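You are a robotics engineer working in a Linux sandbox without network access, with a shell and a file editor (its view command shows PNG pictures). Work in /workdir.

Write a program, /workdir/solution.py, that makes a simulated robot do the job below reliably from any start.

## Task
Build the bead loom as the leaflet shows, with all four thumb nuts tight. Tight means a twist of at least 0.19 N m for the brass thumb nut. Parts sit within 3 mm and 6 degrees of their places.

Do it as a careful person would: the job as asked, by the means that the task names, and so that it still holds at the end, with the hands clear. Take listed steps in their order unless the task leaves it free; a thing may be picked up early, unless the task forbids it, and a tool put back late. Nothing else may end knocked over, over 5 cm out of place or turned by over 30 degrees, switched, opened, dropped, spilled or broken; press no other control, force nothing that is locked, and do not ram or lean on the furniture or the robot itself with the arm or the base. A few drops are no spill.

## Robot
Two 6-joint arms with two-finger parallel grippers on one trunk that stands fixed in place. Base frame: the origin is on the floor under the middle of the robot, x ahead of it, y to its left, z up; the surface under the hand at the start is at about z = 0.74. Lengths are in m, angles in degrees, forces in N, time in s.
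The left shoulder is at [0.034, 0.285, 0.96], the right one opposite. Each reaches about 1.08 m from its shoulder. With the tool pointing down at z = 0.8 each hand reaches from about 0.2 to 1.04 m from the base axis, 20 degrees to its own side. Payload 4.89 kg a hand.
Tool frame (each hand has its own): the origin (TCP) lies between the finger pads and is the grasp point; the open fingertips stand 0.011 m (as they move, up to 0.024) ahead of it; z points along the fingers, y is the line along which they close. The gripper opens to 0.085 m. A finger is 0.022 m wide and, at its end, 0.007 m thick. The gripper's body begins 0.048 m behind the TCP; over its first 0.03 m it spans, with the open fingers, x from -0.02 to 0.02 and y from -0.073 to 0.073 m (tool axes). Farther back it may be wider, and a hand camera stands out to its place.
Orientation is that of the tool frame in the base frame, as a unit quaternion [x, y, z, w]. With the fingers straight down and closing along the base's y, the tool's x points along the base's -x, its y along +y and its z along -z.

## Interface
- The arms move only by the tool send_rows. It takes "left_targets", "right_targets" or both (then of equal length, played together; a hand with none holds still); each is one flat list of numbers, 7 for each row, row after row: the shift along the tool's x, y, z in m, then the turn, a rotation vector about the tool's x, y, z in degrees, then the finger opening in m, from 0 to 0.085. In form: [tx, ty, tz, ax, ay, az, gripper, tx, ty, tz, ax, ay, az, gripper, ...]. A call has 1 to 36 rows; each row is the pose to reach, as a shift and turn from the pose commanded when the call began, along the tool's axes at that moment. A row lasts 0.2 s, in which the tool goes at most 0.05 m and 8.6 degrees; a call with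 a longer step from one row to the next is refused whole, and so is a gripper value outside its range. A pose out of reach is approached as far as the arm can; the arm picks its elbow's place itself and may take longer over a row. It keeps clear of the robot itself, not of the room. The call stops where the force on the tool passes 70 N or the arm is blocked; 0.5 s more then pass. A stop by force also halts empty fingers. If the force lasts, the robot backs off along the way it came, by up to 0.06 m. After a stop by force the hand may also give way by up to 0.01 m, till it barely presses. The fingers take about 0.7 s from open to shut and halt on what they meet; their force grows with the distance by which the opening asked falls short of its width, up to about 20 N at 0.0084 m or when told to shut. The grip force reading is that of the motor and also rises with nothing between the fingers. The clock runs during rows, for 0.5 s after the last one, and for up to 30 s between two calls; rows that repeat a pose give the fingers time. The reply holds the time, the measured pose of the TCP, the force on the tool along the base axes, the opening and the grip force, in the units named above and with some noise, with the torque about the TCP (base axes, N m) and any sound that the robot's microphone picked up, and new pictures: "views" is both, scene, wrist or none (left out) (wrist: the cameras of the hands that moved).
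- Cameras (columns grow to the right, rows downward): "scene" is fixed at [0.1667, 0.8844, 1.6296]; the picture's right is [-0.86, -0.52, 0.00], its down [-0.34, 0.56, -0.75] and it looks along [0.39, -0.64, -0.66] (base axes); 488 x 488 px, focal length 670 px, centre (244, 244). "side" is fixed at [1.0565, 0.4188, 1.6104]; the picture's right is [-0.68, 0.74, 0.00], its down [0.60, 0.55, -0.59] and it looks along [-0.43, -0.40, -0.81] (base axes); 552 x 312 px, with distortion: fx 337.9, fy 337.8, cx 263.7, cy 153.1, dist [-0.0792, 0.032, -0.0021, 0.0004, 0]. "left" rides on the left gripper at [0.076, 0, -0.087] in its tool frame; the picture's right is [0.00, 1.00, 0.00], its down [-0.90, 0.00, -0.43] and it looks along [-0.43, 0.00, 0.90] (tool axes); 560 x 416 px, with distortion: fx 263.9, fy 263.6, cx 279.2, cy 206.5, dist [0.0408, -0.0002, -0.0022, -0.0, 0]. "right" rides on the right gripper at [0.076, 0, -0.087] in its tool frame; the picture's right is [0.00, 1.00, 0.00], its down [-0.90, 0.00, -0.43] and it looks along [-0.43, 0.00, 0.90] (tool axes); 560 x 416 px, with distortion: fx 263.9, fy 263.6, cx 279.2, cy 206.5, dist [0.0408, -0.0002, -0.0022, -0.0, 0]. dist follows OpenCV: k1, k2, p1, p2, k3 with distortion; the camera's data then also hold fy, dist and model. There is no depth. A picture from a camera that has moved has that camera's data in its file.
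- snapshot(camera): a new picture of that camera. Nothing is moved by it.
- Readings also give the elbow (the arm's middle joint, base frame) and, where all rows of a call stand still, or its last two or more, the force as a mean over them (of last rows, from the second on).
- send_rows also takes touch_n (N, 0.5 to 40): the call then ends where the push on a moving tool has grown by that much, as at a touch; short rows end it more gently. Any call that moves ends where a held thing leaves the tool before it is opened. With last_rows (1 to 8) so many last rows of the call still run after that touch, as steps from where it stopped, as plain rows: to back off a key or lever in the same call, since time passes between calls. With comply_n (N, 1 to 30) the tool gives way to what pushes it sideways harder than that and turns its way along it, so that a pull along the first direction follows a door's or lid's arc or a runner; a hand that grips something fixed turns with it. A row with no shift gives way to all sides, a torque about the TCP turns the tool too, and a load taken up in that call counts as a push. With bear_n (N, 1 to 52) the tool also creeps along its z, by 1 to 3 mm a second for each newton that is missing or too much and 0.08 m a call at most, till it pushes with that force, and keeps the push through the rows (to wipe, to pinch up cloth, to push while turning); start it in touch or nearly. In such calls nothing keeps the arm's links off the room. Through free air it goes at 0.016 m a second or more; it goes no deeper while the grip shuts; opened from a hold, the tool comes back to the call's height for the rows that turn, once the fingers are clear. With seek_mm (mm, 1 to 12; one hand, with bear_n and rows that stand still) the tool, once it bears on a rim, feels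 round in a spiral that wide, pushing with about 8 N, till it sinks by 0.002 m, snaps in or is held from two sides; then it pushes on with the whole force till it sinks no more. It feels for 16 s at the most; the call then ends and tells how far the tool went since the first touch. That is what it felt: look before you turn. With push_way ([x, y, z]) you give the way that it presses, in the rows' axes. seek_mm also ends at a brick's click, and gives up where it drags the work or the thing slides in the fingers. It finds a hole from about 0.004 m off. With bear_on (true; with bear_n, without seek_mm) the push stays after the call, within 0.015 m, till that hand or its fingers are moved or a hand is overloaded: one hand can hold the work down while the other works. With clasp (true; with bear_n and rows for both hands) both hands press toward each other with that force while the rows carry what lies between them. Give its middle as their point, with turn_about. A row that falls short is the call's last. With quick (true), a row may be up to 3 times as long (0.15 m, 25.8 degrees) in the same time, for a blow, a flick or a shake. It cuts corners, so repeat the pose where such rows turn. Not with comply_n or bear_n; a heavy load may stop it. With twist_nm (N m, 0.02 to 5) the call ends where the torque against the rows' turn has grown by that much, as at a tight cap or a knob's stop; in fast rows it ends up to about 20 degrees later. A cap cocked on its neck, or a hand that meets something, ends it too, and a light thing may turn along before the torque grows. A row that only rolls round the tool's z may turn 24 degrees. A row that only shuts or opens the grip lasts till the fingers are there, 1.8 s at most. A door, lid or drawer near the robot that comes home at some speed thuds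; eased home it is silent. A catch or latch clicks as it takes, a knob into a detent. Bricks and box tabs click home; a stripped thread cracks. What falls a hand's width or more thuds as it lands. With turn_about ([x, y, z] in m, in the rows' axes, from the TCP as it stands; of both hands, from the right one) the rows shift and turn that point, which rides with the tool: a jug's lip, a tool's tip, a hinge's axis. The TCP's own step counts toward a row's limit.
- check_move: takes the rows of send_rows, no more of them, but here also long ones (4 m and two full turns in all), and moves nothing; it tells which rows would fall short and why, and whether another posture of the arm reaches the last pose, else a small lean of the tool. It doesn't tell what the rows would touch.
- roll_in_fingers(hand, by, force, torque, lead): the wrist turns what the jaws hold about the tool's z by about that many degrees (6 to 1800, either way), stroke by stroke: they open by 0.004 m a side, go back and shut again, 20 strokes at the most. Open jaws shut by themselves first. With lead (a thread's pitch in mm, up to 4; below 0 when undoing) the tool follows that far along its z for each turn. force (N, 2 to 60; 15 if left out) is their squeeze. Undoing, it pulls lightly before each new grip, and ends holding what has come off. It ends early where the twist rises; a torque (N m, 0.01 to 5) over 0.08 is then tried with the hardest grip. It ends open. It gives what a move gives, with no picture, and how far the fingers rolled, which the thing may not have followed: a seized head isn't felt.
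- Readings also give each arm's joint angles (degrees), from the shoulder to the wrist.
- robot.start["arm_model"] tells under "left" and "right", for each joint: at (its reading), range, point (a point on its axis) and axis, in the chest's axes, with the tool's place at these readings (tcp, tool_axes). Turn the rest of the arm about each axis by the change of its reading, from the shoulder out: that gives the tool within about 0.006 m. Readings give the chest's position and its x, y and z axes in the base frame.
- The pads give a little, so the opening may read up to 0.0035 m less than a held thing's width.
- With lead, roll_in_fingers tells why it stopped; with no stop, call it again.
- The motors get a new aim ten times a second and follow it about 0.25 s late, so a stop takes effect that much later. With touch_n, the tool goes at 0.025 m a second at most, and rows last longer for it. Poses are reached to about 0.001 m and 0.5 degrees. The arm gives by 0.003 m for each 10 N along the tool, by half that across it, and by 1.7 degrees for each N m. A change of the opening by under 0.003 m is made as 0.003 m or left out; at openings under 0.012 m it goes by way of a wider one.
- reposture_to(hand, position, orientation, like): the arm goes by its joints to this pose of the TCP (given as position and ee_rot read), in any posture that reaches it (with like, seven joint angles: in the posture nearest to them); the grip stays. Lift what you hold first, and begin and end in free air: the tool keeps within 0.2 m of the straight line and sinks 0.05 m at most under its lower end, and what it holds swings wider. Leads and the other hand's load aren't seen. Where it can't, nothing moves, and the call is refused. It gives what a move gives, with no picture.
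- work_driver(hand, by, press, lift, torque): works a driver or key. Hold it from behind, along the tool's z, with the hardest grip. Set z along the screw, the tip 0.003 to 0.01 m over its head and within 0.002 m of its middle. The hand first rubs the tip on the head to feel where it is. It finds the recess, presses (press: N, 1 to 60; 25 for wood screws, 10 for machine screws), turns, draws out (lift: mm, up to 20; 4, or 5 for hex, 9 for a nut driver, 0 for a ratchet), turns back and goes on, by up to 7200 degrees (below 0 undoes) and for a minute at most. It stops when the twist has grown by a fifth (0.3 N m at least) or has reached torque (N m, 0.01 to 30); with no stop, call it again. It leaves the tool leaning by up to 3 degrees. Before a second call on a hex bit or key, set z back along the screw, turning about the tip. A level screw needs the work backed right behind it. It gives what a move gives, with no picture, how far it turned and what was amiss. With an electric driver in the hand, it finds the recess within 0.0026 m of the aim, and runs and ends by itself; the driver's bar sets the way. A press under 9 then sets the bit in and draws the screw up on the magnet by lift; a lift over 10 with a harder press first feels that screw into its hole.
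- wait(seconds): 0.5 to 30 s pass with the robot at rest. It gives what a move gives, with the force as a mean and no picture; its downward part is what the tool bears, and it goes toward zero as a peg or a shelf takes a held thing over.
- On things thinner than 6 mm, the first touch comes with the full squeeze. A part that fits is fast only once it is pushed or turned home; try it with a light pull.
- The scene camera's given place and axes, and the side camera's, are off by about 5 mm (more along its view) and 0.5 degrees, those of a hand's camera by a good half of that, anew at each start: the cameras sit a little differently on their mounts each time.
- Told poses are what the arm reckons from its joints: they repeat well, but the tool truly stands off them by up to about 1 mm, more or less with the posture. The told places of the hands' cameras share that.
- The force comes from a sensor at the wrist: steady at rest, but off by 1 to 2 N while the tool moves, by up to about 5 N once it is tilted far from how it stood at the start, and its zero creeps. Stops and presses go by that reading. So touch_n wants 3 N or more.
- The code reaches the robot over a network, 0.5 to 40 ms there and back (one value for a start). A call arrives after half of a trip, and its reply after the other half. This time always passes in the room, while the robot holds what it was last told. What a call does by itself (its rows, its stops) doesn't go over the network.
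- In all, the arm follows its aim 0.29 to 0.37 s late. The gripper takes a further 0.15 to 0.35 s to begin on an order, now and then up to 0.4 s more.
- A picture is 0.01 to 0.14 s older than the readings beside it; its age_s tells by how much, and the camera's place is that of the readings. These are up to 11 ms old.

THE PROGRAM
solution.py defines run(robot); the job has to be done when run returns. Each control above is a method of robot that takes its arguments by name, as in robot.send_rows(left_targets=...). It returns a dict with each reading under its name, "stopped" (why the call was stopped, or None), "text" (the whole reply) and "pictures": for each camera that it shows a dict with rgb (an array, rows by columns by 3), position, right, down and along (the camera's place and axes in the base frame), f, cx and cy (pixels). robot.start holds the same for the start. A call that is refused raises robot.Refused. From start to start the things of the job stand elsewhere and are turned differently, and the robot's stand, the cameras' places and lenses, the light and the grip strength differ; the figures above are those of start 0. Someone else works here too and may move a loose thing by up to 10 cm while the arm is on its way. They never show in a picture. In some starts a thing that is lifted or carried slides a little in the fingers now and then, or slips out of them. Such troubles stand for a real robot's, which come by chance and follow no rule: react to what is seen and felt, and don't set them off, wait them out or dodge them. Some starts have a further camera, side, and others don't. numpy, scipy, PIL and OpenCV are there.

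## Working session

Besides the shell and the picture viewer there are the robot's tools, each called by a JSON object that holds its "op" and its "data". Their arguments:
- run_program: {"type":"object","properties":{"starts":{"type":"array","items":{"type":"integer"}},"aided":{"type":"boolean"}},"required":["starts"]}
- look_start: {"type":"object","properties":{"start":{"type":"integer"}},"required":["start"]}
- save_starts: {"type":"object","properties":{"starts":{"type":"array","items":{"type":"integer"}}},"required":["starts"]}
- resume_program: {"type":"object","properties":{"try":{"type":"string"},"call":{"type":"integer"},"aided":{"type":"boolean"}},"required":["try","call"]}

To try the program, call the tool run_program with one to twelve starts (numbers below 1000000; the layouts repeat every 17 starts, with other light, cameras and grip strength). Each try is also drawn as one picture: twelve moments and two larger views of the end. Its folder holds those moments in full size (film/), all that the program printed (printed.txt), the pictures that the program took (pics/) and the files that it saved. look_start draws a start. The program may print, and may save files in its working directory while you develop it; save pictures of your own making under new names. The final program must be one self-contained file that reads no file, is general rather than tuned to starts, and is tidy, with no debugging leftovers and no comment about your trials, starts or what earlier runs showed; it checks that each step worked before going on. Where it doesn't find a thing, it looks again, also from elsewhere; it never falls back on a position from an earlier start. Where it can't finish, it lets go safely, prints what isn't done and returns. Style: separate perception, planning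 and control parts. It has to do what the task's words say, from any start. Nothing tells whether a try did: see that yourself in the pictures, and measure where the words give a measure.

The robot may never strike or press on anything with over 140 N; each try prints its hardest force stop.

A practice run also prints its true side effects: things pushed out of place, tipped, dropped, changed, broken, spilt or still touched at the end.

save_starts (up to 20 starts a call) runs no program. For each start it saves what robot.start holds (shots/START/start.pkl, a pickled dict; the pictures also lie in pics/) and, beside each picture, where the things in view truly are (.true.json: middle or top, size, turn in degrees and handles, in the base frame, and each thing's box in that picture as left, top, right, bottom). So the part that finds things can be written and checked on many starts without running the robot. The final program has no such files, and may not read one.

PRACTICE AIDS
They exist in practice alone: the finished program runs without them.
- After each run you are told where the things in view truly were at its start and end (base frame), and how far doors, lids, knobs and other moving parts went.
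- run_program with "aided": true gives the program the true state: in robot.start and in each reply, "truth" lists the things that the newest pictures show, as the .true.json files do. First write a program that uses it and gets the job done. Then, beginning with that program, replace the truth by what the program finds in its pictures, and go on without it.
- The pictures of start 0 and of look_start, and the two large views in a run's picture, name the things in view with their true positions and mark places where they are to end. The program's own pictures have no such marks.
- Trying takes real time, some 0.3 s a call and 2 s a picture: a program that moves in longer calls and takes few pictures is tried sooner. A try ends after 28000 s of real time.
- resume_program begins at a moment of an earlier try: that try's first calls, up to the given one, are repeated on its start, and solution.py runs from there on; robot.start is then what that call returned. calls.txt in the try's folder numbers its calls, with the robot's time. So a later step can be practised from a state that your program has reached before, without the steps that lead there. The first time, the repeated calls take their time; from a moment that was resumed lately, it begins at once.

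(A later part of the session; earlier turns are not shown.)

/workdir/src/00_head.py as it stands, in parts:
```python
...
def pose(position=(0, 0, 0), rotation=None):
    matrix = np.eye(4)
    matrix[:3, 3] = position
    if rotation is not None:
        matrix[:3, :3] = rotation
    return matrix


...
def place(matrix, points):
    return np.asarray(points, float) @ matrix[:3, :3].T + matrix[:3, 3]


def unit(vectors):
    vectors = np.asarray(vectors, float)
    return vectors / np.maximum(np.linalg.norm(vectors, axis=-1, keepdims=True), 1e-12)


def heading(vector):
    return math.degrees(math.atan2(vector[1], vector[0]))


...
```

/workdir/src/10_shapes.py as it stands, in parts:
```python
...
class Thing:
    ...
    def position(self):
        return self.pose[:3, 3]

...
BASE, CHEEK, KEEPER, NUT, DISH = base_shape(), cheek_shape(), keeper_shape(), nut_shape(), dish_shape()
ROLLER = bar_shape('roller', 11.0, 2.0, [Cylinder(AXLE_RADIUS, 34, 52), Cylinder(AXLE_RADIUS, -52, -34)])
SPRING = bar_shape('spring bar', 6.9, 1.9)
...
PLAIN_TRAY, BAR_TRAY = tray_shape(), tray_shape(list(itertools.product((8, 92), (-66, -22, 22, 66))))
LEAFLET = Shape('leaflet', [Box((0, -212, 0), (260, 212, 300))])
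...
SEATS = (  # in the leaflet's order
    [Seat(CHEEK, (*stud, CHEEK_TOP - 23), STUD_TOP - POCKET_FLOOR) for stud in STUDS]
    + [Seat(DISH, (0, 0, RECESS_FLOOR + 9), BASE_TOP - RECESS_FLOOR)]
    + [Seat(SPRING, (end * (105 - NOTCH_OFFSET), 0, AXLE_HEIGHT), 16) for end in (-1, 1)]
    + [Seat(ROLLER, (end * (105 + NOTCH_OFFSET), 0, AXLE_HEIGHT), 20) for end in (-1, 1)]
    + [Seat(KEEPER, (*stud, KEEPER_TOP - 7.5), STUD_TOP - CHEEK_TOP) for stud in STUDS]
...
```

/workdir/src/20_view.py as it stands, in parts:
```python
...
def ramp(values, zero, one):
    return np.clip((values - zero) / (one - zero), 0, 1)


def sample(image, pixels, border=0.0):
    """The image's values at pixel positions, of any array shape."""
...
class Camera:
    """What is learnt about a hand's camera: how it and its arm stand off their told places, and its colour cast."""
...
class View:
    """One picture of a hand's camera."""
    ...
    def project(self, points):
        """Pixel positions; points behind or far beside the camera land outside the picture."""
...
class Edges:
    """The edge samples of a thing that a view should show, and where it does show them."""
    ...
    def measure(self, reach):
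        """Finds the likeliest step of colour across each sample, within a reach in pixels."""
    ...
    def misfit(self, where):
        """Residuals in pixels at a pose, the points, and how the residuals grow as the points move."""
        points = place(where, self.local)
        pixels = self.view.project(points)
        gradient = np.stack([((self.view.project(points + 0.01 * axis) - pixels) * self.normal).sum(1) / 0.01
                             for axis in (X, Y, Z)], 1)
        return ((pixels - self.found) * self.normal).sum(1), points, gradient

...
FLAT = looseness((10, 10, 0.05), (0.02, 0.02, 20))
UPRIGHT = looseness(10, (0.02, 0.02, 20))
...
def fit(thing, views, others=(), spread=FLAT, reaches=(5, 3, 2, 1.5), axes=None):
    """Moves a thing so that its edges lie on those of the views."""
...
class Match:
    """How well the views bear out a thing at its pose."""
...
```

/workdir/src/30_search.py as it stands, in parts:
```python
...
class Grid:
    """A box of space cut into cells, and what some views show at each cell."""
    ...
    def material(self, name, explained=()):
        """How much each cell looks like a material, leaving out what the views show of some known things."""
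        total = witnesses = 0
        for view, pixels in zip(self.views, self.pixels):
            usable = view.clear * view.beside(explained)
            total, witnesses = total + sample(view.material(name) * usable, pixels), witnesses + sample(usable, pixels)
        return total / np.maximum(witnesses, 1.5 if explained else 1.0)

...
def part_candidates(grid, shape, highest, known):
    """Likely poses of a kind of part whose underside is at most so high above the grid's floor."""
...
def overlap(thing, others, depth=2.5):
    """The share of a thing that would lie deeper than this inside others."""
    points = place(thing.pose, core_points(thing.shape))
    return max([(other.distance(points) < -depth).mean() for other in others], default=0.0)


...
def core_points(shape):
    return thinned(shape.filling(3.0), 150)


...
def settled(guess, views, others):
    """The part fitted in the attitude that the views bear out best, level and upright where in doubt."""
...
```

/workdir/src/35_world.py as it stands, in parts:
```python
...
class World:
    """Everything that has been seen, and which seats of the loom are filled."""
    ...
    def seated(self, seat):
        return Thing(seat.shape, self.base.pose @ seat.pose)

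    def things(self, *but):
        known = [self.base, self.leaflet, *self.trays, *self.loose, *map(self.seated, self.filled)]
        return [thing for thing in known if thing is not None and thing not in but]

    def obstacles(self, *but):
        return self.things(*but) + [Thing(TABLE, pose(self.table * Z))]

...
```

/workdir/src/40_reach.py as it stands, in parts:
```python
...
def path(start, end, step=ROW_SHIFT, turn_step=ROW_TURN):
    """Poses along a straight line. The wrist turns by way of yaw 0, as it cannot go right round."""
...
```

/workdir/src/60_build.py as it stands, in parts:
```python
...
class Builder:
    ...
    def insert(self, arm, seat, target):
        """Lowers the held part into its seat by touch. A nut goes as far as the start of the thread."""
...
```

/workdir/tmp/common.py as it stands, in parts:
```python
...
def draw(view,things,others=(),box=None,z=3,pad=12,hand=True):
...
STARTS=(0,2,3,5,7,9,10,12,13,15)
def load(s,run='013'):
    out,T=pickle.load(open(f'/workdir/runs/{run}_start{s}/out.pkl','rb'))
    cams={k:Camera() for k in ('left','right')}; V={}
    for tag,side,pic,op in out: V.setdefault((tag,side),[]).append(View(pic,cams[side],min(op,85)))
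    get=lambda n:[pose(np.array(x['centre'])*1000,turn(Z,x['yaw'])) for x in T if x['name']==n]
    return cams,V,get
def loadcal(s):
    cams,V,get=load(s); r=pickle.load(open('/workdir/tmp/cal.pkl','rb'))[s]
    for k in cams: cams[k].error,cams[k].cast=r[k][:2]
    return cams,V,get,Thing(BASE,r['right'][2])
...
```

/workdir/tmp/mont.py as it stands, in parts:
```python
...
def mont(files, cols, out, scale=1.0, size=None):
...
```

```bash
cd /workdir; cat >> tmp/common.py <<'EOF'
SH={s.name:s for s in (CHEEK,KEEPER,NUT,DISH,ROLLER,SPRING)}
def rec(name):
    R=pickle.load(open(f'/workdir/runs/{name}/rec.pkl','rb')); out=[]
    for tag,n,vs,T,k in R:
        V=[]
        for side,p,op,err,bias,cast in vs:
            c=Camera(); c.error,c.bias,c.cast=err,bias,cast
            v=View({**p,'rgb':cv2.imdecode(p['rgb'],-1)},c,op); v.side=side; V.append(v)
        out.append((tag,n,V,T,k))
    return out
def world_of(st):
    w=World(); w.table=st['table']; w.base=Thing(BASE,st['base'].copy()); w.leaflet=None if st['leaf'] is None else Thing(LEAFLET,st['leaf'])
    w.trays=[Thing(BAR_TRAY if b else PLAIN_TRAY,p.copy()) for b,p in st['trays']]; w.mat=st['mat']
    w.loose=[Thing(SH[n],p.copy()) for n,p in st['loose']]; w.filled=[SEATS[i] for i in st['filled']]
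    return w
EOF
cat tmp/mont.py; cat > tmp/a1.py <<'EOF'
exec(open('/workdir/tmp/common.py').read())
R=rec('014_start13')
ims=[]
for tag,n,V,T,k in R:
    if tag=='inspect' and n in (29,33):
        w=world_of(k['after'])
        print(n,[ (x['name'],np.array(x['centre'])*1000,x['size'],x['yaw']) for x in T if 'tray' in x['name']], [(t.position,heading(t.pose[:3,0])) for t in w.trays])
        for v in V: ims.append(draw(v,w.trays[:]+[p for p in w.loose if p.position[1]>0],w.things(),box=(0,0,560,416),z=1))
mont(ims,3,'/workdir/tmp/m.png')
EOF
python3 tmp/a1.py
```

```text
import cv2, numpy as np, sys
def mont(files, cols, out, scale=1.0, size=None):
    ims=[cv2.imread(f) if isinstance(f,str) else f for f in files]
    ims=[cv2.resize(i,None,fx=scale,fy=scale,interpolation=cv2.INTER_CUBIC if scale>1 else cv2.INTER_AREA) for i in ims]
    h=max(i.shape[0] for i in ims); w=max(i.shape[1] for i in ims)
    rows=(len(ims)+cols-1)//cols
    M=np.zeros((rows*h,cols*w,3),np.uint8)
    for k,i in enumerate(ims):
        r,c=divmod(k,cols); M[r*h:r*h+i.shape[0],c*w:c*w+i.shape[1]]=i
    cv2.imwrite(out,M)
if __name__=='__main__':
    mont(sys.argv[4:],int(sys.argv[2]),sys.argv[1],float(sys.argv[3]))
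29 [] [(array([759.95, 246.74, 739.34]), -0.20456263840352787), (array([ 755.52, -345.19,  739.29]), -6.336706338565526)]
33 [] [(array([760.66, 246.68, 739.35]), -0.16691064652629323), (array([ 755.52, -345.19,  739.29]), -6.336706338565526)]
```

View /workdir/tmp/m.png

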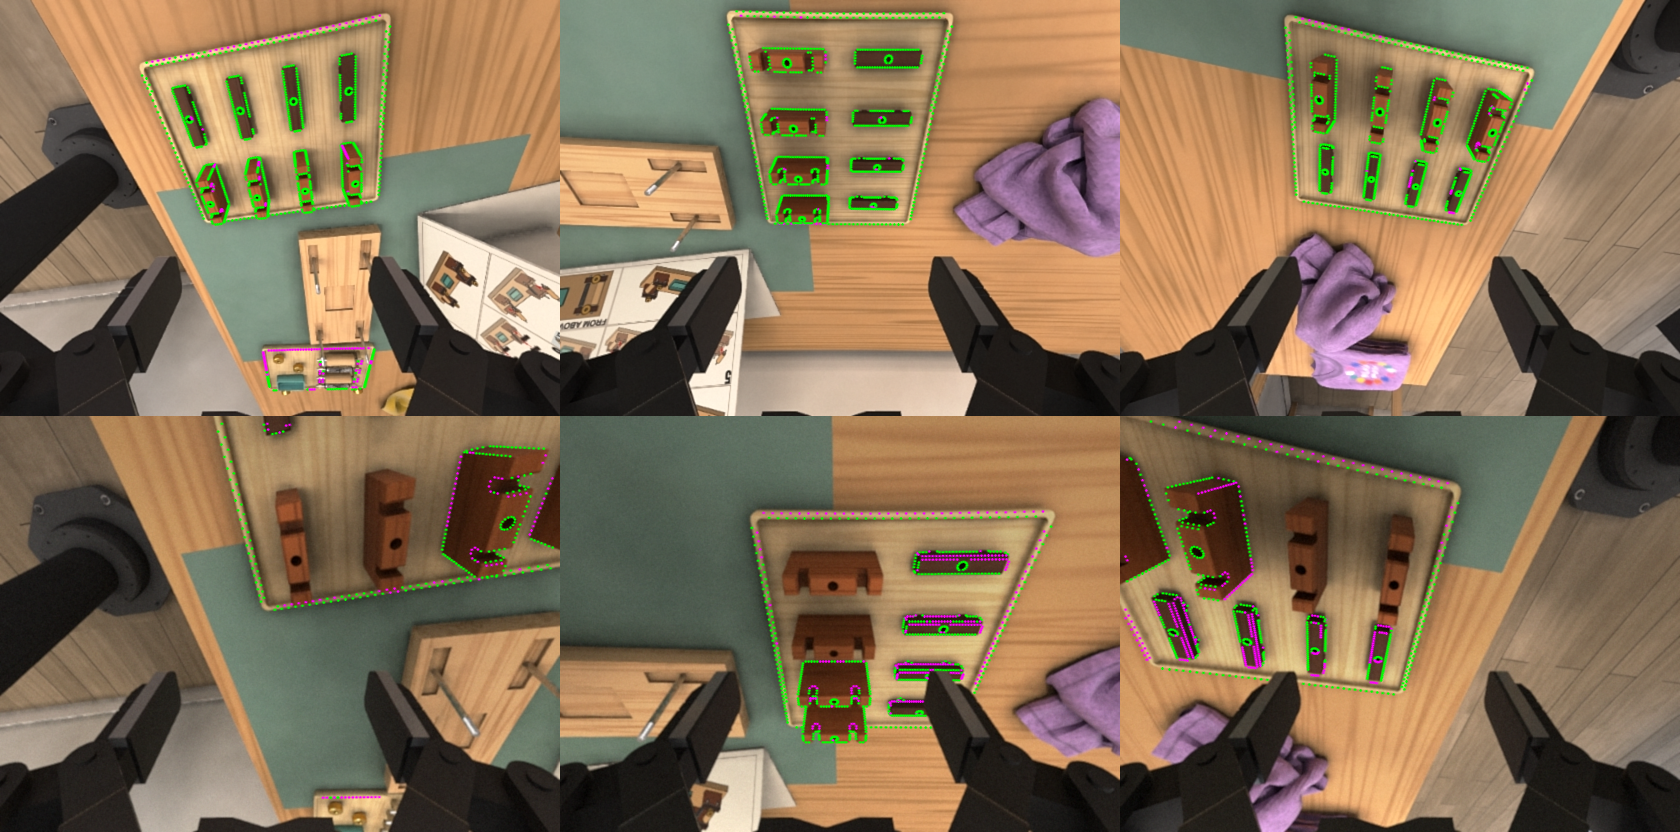

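```bash
cd /workdir; cat > tmp/a2.py <<'EOF'
exec(open('/workdir/tmp/common.py').read())
R=rec('014_start13')
ims=[]
for tag,n,V,T,k in R:
    if tag=='inspect' and n in (33,):
        w=world_of(k['before']); spot=k['spot']; radius=k['radius']
        print(V[0].camera.cast)
        old=[p for p in w.loose if np.linalg.norm((p.position - spot)[:2]) <= radius - 45]
        w.loose=[p for p in w.loose if p not in old]
        grid = Grid(V, (*(spot[:2] - radius), w.table), (*(spot[:2] + radius), w.table + 26 + 48), 3.0)
        for sc,g in part_candidates(grid,CHEEK,26,w.obstacles()):
            m,p=settled(g,V,w.obstacles()); print(round(sc,2),g.position,p.position,m.share,overlap(p,w.obstacles()))
        for p in old:
            print('old',p.position,Match(p,V,w.things()).share, fit(p,V,w.things(),UPRIGHT).share,p.position)
            for v in V:
                px=v.project(place(p.pose,core_points(CHEEK))); t=sample(v.tint,px); print(np.percentile(t-np.r_[v.camera.cast,0],[20,50,80],axis=0).T.ravel())
        for v in V: ims.append((255*np.dstack([v.material('red wood'),v.material('dark wood'),v.material('red wood')])).astype(np.uint8))
mont(ims,3,'/workdir/tmp/m.png',.7)
EOF
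python3 tmp/a2.py
```

```text
[ 0.07 -0.26]
0.73 [670.16 194.3  781.35] [670.84 193.18 769.23] 0.42204164516619935 0.0
0.61 [724.16 194.3  787.35] [726.79 195.07 774.08] 0.32577000018218594 0.0
old [728.02 199.91 768.42] 0.6307180843038086 0.8571428783632187 [728.58 199.59 768.51]
[ 0.47  0.51  0.54 -0.33 -0.28 -0.23 -1.01 -0.9  -0.54]
[ 0.53  0.57  0.59 -0.42 -0.38 -0.32 -1.15 -1.06 -0.9 ]
[ 0.45  0.49  0.52 -0.3  -0.25 -0.19 -1.01 -0.83 -0.62]
old [670.16 200.3  768.48] 0.6012825944866272 0.8714951222477344 [670.74 199.87 768.65]
[ 0.49  0.52  0.55 -0.31 -0.28 -0.23 -0.9  -0.45 -0.32]
[ 0.52  0.54  0.56 -0.37 -0.33 -0.3  -0.85 -0.78 -0.59]
[ 0.46  0.5   0.53 -0.3  -0.25 -0.22 -0.95 -0.55 -0.41]
```

View /workdir/tmp/m.png

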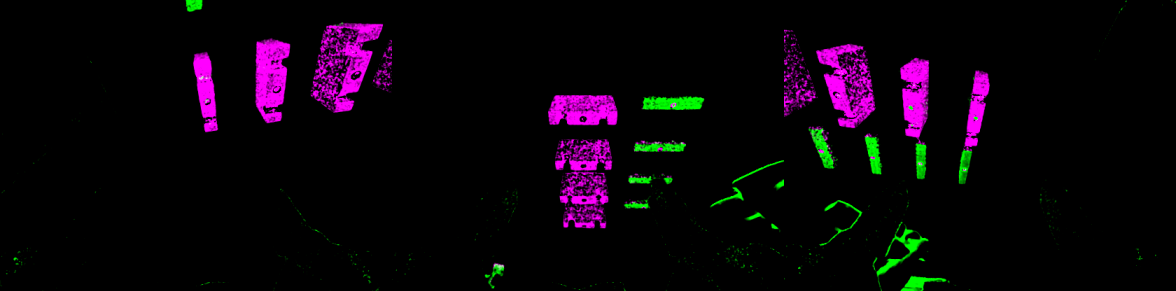

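```bash
cd /workdir; cat > tmp/a3.py <<'EOF'
exec(open('/workdir/tmp/common.py').read())
R=rec('014_start13')
ims=[]
for tag,n,V,T,k in R:
    if tag=='inspect' and n==176:
        w=world_of(k['after']); p=min([p for p in w.loose if p.shape is SPRING],key=lambda p:np.linalg.norm(p.position[:2]-k['spot'][:2]))
        for v in V:
            im=draw(v,[p],w.things(),z=4); ims.append(im)
    if tag=='seated' and n==194:
        w=world_of(k['state']); p=w.seated(SEATS[k['seat']])
        for v in V: ims.append(draw(v,[p],w.things(),z=3))
    if tag=='inspect' and n==342:
        w=world_of(k['after']); p=[p for p in w.loose if p.shape is KEEPER][0]
        q=[p for p in world_of(k['before']).loose if p.shape is KEEPER][0]
        o=w.things(p); m=fit(q,V,o,UPRIGHT); print(q.position,m.share,m.evidence,Match(p,V,o).share,Match(p,V,o).evidence)
        for v in V: ims.append(draw(v,[q],o,z=4))
ims=[cv2.rotate(i,cv2.ROTATE_90_CLOCKWISE) if i.shape[0]>i.shape[1] else i for i in ims]
ims=[cv2.resize(i,None,fx=min(1,600/i.shape[1]),fy=min(1,600/i.shape[1])) for i in ims]
mont(ims,3,'/workdir/tmp/m.png')
EOF
python3 tmp/a3.py
```

```text
[728.47 293.78 757.69] 0.7009412843502973 88.8583331974953 0.6989879798030164 88.36375648612376
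```

View /workdir/tmp/m.png

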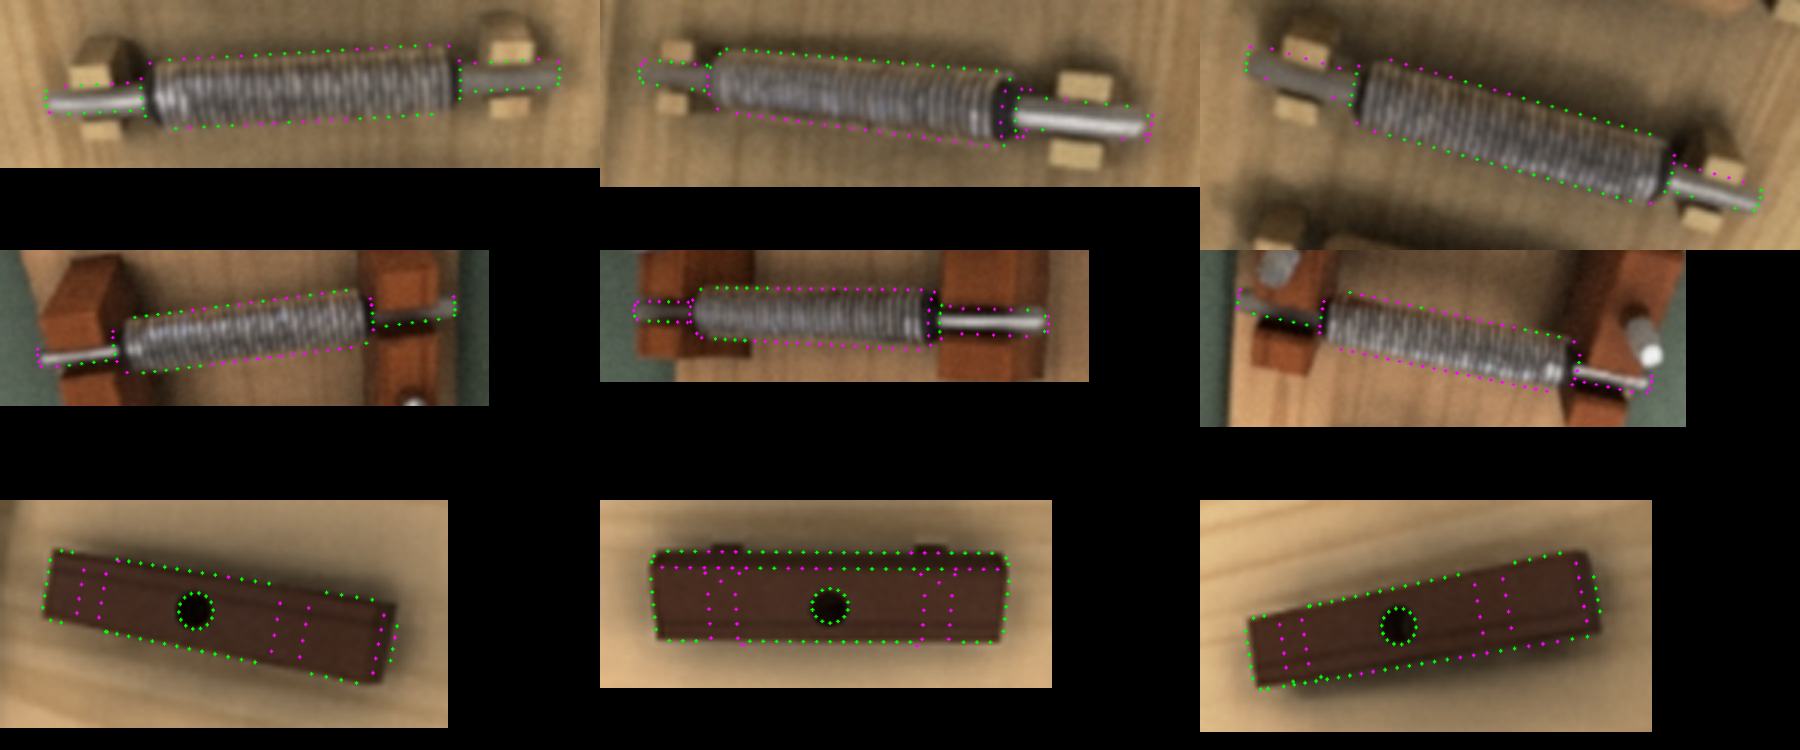

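```bash
cd /workdir; cat > tmp/a4.py <<'EOF'
import json,glob,numpy as np
for s in range(17):
    T={}
    for f in glob.glob(f'/workdir/shots/{s}/pics/*.true.json'):
        for t in json.load(open(f))['things']: T[(t['name'],tuple(t.get('centre',t.get('top',[0]))))]=t
    P=[t for t in T.values() if t['name'] in('loom cheek','axle keeper','bead dish','spring bar','warp roller','brass thumb nut')]
    ys=[t['centre'][1]*1000 for t in P]; xs=[t['centre'][0]*1000 for t in P]
    O=[(t['name'],[round(1000*c) for c in t.get('centre',t.get('top'))],t.get('size')) for t in T.values() if t not in P and 'loom' not in t['name']]
    print(s,'x %d..%d y %d..%d'%(min(xs),max(xs),min(ys),max(ys)),O)
EOF
python3 tmp/a4.py | cut -c1-330; grep -n -B3 -A1 "row 1" runs/014_start16/printed.txt | head; grep -n "Refused\|row 1" runs/014_start16/calls.txt | head -3
```

```text
0 x 591..785 y -464..344 []
1 x 464..660 y -494..268 []
2 x 630..843 y -537..304 []
3 x 610..813 y -540..250 []
4 x 682..865 y -479..335 []
5 x 577..760 y -387..393 []
6 x 542..743 y -495..274 []
7 x 615..814 y -510..290 []
8 x 616..800 y -466..246 []
9 x 456..631 y -508..293 []
10 x 421..608 y -409..375 []
11 x 524..758 y -454..338 []
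12 x 570..828 y -350..443 []
13 x 662..844 y -451..294 []
14 x 442..624 y -490..271 []
15 x 527..710 y -430..269 []
16 x 452..665 y -487..290 []
1:Trying again: row 1 steps farther than a row can; nothing moved.
2-Trying again: the base or a tray has moved.
```

```bash
cd /workdir; cat > tmp/a5.py <<'EOF'
exec(open('/workdir/tmp/common.py').read())
# signed offsets (mm, outward) of flank/ring edges at seated poses
import collections
D=collections.defaultdict(list)
for run in ('014_start0','014_start16','014_start13'):
  for tag,n,V,T,k in rec(run):
    if tag!='seated': continue
    w=world_of(k['state']); p=w.seated(SEATS[k['seat']])
    if p.shape not in (SPRING,ROLLER,NUT): continue
    o=w.things(); fit(p,V,o,FLAT,(3,2))
    for v in V:
        e=Edges(p,v,[v.hand]+o).measure(3); r,pts,g=e.misfit(p.pose)
        rad=unit(e.local*(1,1,0))@p.pose[:3,:3].T; ax=np.sign(e.local[:,2:3])*p.pose[:3,2]
        gr,ga=(g*rad).sum(1),(g*ax).sum(1)
        R=np.round(np.linalg.norm(e.local[:,:2],axis=1),1); z=np.abs(e.local[:,2]) if p.shape is not NUT else e.local[:,2]
        for i in range(len(r)):
            if e.weight[i]<.5: continue
            ring=abs(z[i]-round(z[i],1))<1e-6 and round(z[i],1) in (30,30.1,32,52,-3,-2.2,6.2,7,-7)
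            if abs(gr[i])>2*abs(ga[i]): D[(p.shape.name,R[i],round(z[i],1) if ring else 'flank','radial',run[-2:])].append(-r[i]/gr[i])
            elif abs(ga[i])>2*abs(gr[i]) and ring: D[(p.shape.name,R[i],round(z[i],1),'axial',run[-2:])].append(-r[i]/ga[i])
K=sorted({k[:4] for k in D},key=str)
for k in K:
    a=[D.get(k+(r,),[]) for r in ('t0','16','13')]
    if sum(map(len,a))>25: print(*k,[(len(x),*np.round(np.percentile(x,[25,50,75]),1).tolist()) for x in a if x])
EOF
python3 tmp/a5.py
```

```text
nut 12.2 -2.2 radial [(95, -1.1, 0.0, 0.3)]
nut 12.2 6.2 radial [(156, -0.0, 0.2, 0.5)]
nut 3.6 7.0 radial [(126, -0.4, -0.0, 0.2)]
roller 11.0 flank radial [(216, -0.1, 0.0, 0.1), (223, -0.0, 0.1, 0.1), (205, -0.3, -0.0, 0.1)]
roller 11.0 30.0 axial [(33, -0.2, -0.1, 0.0), (40, -0.1, 0.0, 0.1), (26, -0.1, 0.1, 0.2)]
roller 2.7 52.0 axial [(36, -0.7, -0.5, -0.3), (36, -0.4, -0.2, -0.0), (29, -0.6, -0.3, 0.3)]
roller 2.8 flank radial [(75, -1.2, -0.7, 0.2), (60, -0.8, -0.4, -0.1), (71, -1.0, -0.6, -0.2)]
roller 9.0 32.0 axial [(73, -0.8, -0.2, -0.0), (82, -0.7, -0.1, 0.1), (71, -1.2, -0.5, -0.0)]
spring bar 2.7 52.0 axial [(34, -0.6, -0.4, -0.2), (37, -0.4, -0.2, -0.0), (34, -0.6, -0.3, -0.1)]
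spring bar 2.8 flank radial [(72, -1.0, -0.4, -0.0), (73, -0.8, -0.4, -0.1), (77, -1.1, -0.5, -0.2)]
spring bar 5.0 32.0 axial [(47, -1.2, -0.2, 0.6), (50, -0.7, -0.2, 0.3), (41, -0.3, 0.1, 0.6)]
spring bar 6.9 flank radial [(203, -1.4, -0.6, -0.3), (193, -1.1, -0.6, -0.1), (176, -1.1, -0.7, -0.2)]
spring bar 6.9 30.1 axial [(14, -0.5, -0.2, -0.0), (22, -1.2, -0.8, -0.7), (14, -1.3, -1.2, -0.8)]
```

```bash
cd /workdir; python3 - <<'EOF'
import sys; sys.path.insert(0,'tmp')
from mont import mont
import cv2,os
ims=[]
for s in range(17):
    f=[f'shots/{k}/pics/000_side.png' for k in (s,s+17) if os.path.exists(f'shots/{k}/pics/000_side.png')]
    im=cv2.imread(f[0]) if f else cv2.resize(cv2.imread(f'shots/{s}/pics/000_scene.png'),(312,312))
    im=cv2.resize(im,None,fx=.85*312/im.shape[0],fy=.85*312/im.shape[0],interpolation=cv2.INTER_AREA)
    cv2.putText(im,str(s),(5,25),0,.9,(0,0,255),2); ims.append(im[:,:480])
mont(ims,4,'tmp/m.png')
EOF
```

```text
(no output)
```

View /workdir/tmp/m.png

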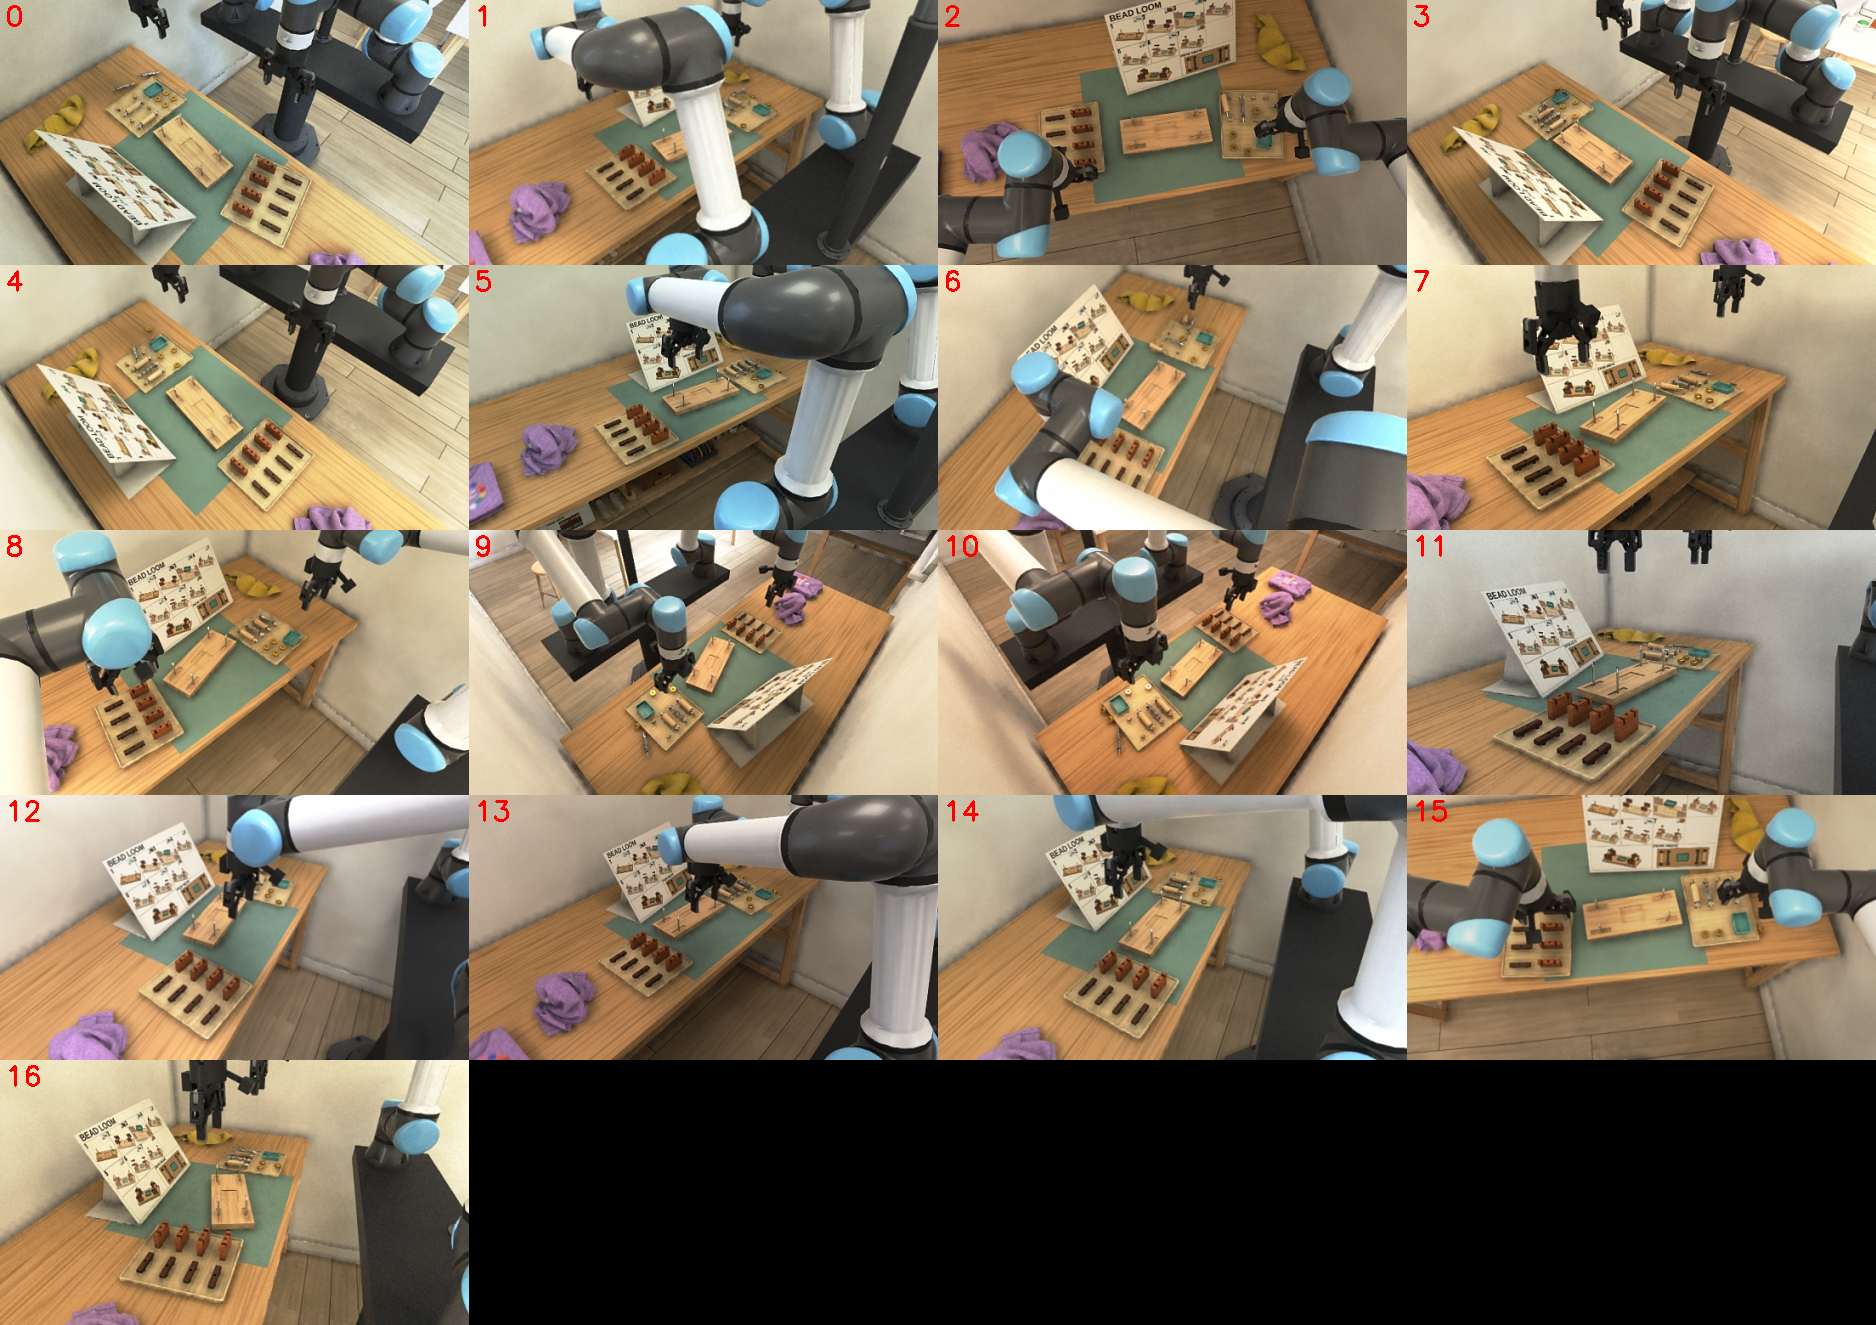

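```bash
cd /workdir; cat > tmp/a6.py <<'EOF'
exec(open('/workdir/tmp/common.py').read())
ims=[]
for s in STARTS:
    cams,V,get,base=loadcal(s)
    views=V[('over','right')]+V[('over','left')]
    g=Grid(views,(300,-950,740),(1100,950,740),5.0)
    tot=0;rgb=0
    for v,px,seen in zip(views,g.pixels,g.seen):
        red,blue,light=(v.tint-np.r_[v.camera.cast,0]).astype(np.float32).transpose(2,0,1)
        m=ramp(red-blue,0.25,0.35)
        tot=tot+sample(m*v.clear,px); rgb=rgb+sample(v.rgb[:,:,::-1].astype(np.float32),px)*seen[...,None]
    m=(tot/np.maximum(g.witnesses,1))[:,:,0]; rgb=(rgb/np.maximum(g.witnesses,1)[...,None])[:,:,0]
    im=np.hstack([rgb,np.dstack([m*255]*3)]).astype(np.uint8); cv2.putText(im,str(s),(5,25),0,.8,(0,0,255),2); ims.append(im)
mont(ims,2,'/workdir/tmp/m.png')
EOF
python3 tmp/a6.py
```

```text
(no output)
```

View /workdir/tmp/m.png

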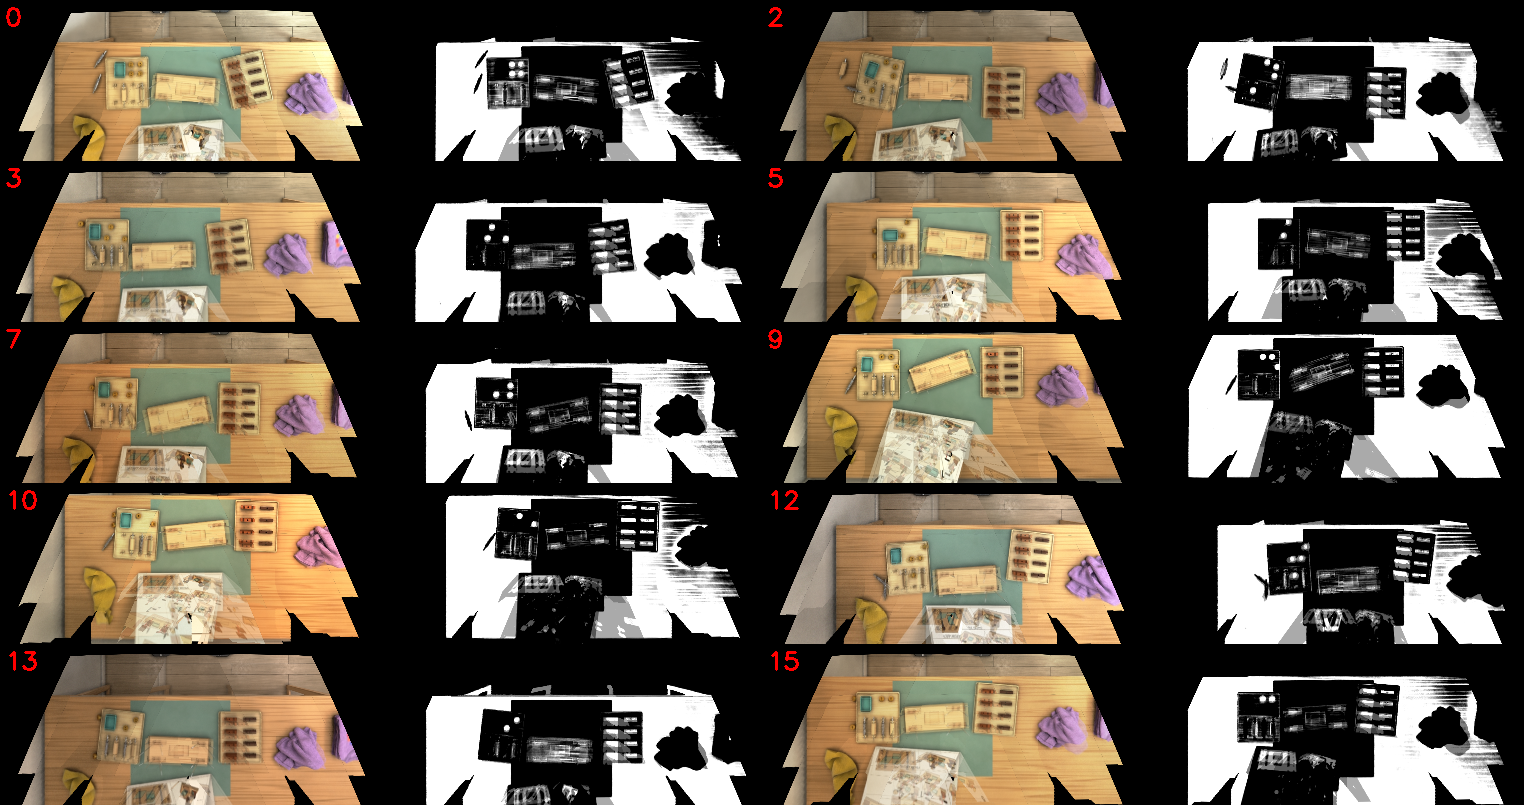

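```bash
cd /workdir; head -8 runs/014_start12/log.txt | cut -c1-200; sed -n 1,14p runs/014_start12/calls.txt | cut -c1-260; grep -n "    \." runs/014_start16/log.txt | awk -F'#' '{split($2,a,"]"); if (a[1]>=318 && a[1]<=345) print}' | cut -c1-150 | tail -12; grep -n "SETBACK\|twist" runs/014_start16/log.txt | head
```

```text
[    3 #1]    . [ 455.7 -455.7 1063.7] yaw 0.1 F [ 1.   0.1 -0.2] Tz 0.01 w 85.3  the arm was blocked (forearm on something outside
[    3 #1] SETBACK the right hand did not arrive [ 455.7 -455.7 1063.7]
[    5 #2]    . [ 449.5 -457.7 1062.7] yaw 0.5 F [ 0.2  0.  -0.6] Tz -0.02 w 85.3  the arm was blocked (forearm on something outside
[    5 #2] SETBACK the right hand did not arrive [ 449.5 -457.7 1062.7]
[    7 #3]    . [ 444.4 -458.3 1062. ] yaw 0.5 F [ 1.  -0.3  0.2] Tz 0.0 w 85.3  the arm was blocked (forearm on something outside
[    7 #3] SETBACK the right hand did not arrive [ 444.4 -458.3 1062. ]
[    9 #4]    . [ 441.  -459.1 1061.4] yaw 0.7 F [ 0.8  0.1 -0.3] Tz -0.01 w 85.3  the arm was blocked (forearm on something outside
[    9 #4] SETBACK the right hand did not arrive [ 441.  -459.1 1061.4]
1 3.2 s send_rows
2 5.2 s send_rows
3 7.1 s send_rows
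4 9.1 s send_rows
5 11.0 s send_rows
6 12.9 s send_rows
7 14.9 s send_rows
8 16.8 s send_rows
9 18.0 s send_rows
10 19.9 s send_rows
11 21.0 s send_rows
12 22.9 s send_rows
13 25.4 s send_rows
14 27.3 s send_rows
207:[  927 #334]    . [-105.   -40.   113.8] yaw 164.0 F [ 0.1  0.3 -0.1] Tz 0.02 w 36.0 
208:[  928 #335]    . [-105.2  -39.9  113.9] yaw 163.9 F [-0.2 -1.3  0.3] Tz 0.01 w 24.8 
209:[  931 #336]    . [-105.8  -40.6  116.8] yaw 9.3 F [ 0.6 -0.2  1.2] Tz 0.01 w 0.0  the held thing left the tool; the commanded pose 
210:[  933 #337]    . [-105.8  -40.6  116.8] yaw 9.3 F [0.1 0.1 0.3] Tz 0.01 w 36.0 
211:[  936 #338]    . [-105.   -40.1  113. ] yaw 164.3 F [ 0.2 -0.3  0.1] Tz 0.03 w 36.0 
212:[  938 #339]    . [-105.2  -40.1  113. ] yaw 164.1 F [ 0.  -0.9  0.4] Tz 0.03 w 24.8 
213:[  939 #340]    . [-105.2  -40.1  113. ] yaw 161.1 F [-0.3 -0.3  0.4] Tz 0.04 w 24.8 
214:[  940 #341]    . [-105.2  -40.1  113. ] yaw 161.1 F [ 0.2 -0.2  0.5] Tz 0.04 w 24.8 
215:[  942 #342]    . [-105.1  -40.2  113. ] yaw 158.1 F [ 1.  -2.4  0.6] Tz 0.04 w 24.8 
216:[  943 #343]    . [-105.1  -40.1  113. ] yaw 155.0 F [ 0.9 -2.6  0.6] Tz 0.04 w 24.8 
217:[  944 #344]    . [-105.1  -40.1  113. ] yaw 152.0 F [ 1.4 -2.5  0.3] Tz 0.05 w 24.8 
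218:[  946 #345]    . [-105.1  -40.1  113. ] yaw 151.9 F [ 0.9 -3.1  0.5] Tz 0.05 w 24.8 
253:[ 1006 #383] SETBACK the base or a tray has moved None
290:[ 1135 #430] SETBACK the nut has slid too far in the fingers None
298:[ 1179 #446] SETBACK the right hand did not arrive [ 638.7 -142.2  870.6]
312:[ 1247 #466] SETBACK the nut sits askew in the fingers None
314:[ 1255 #468] SETBACK the right hand did not arrive [667.3   1.6 850.1]
316:[ 1258 #470] SETBACK the right hand did not arrive [667.1  -0.6 867.6]
318:[ 1260 #472] SETBACK the right hand did not arrive [666.8   1.1 867. ]
320:[ 1263 #474] SETBACK the right hand did not arrive [668.4  -0.6 868.9]
322:[ 1266 #476] SETBACK the right hand did not arrive [667.2   0.3 870.5]
324:[ 1268 #478] SETBACK the right hand did not arrive [667.4   0.  864.3]
```

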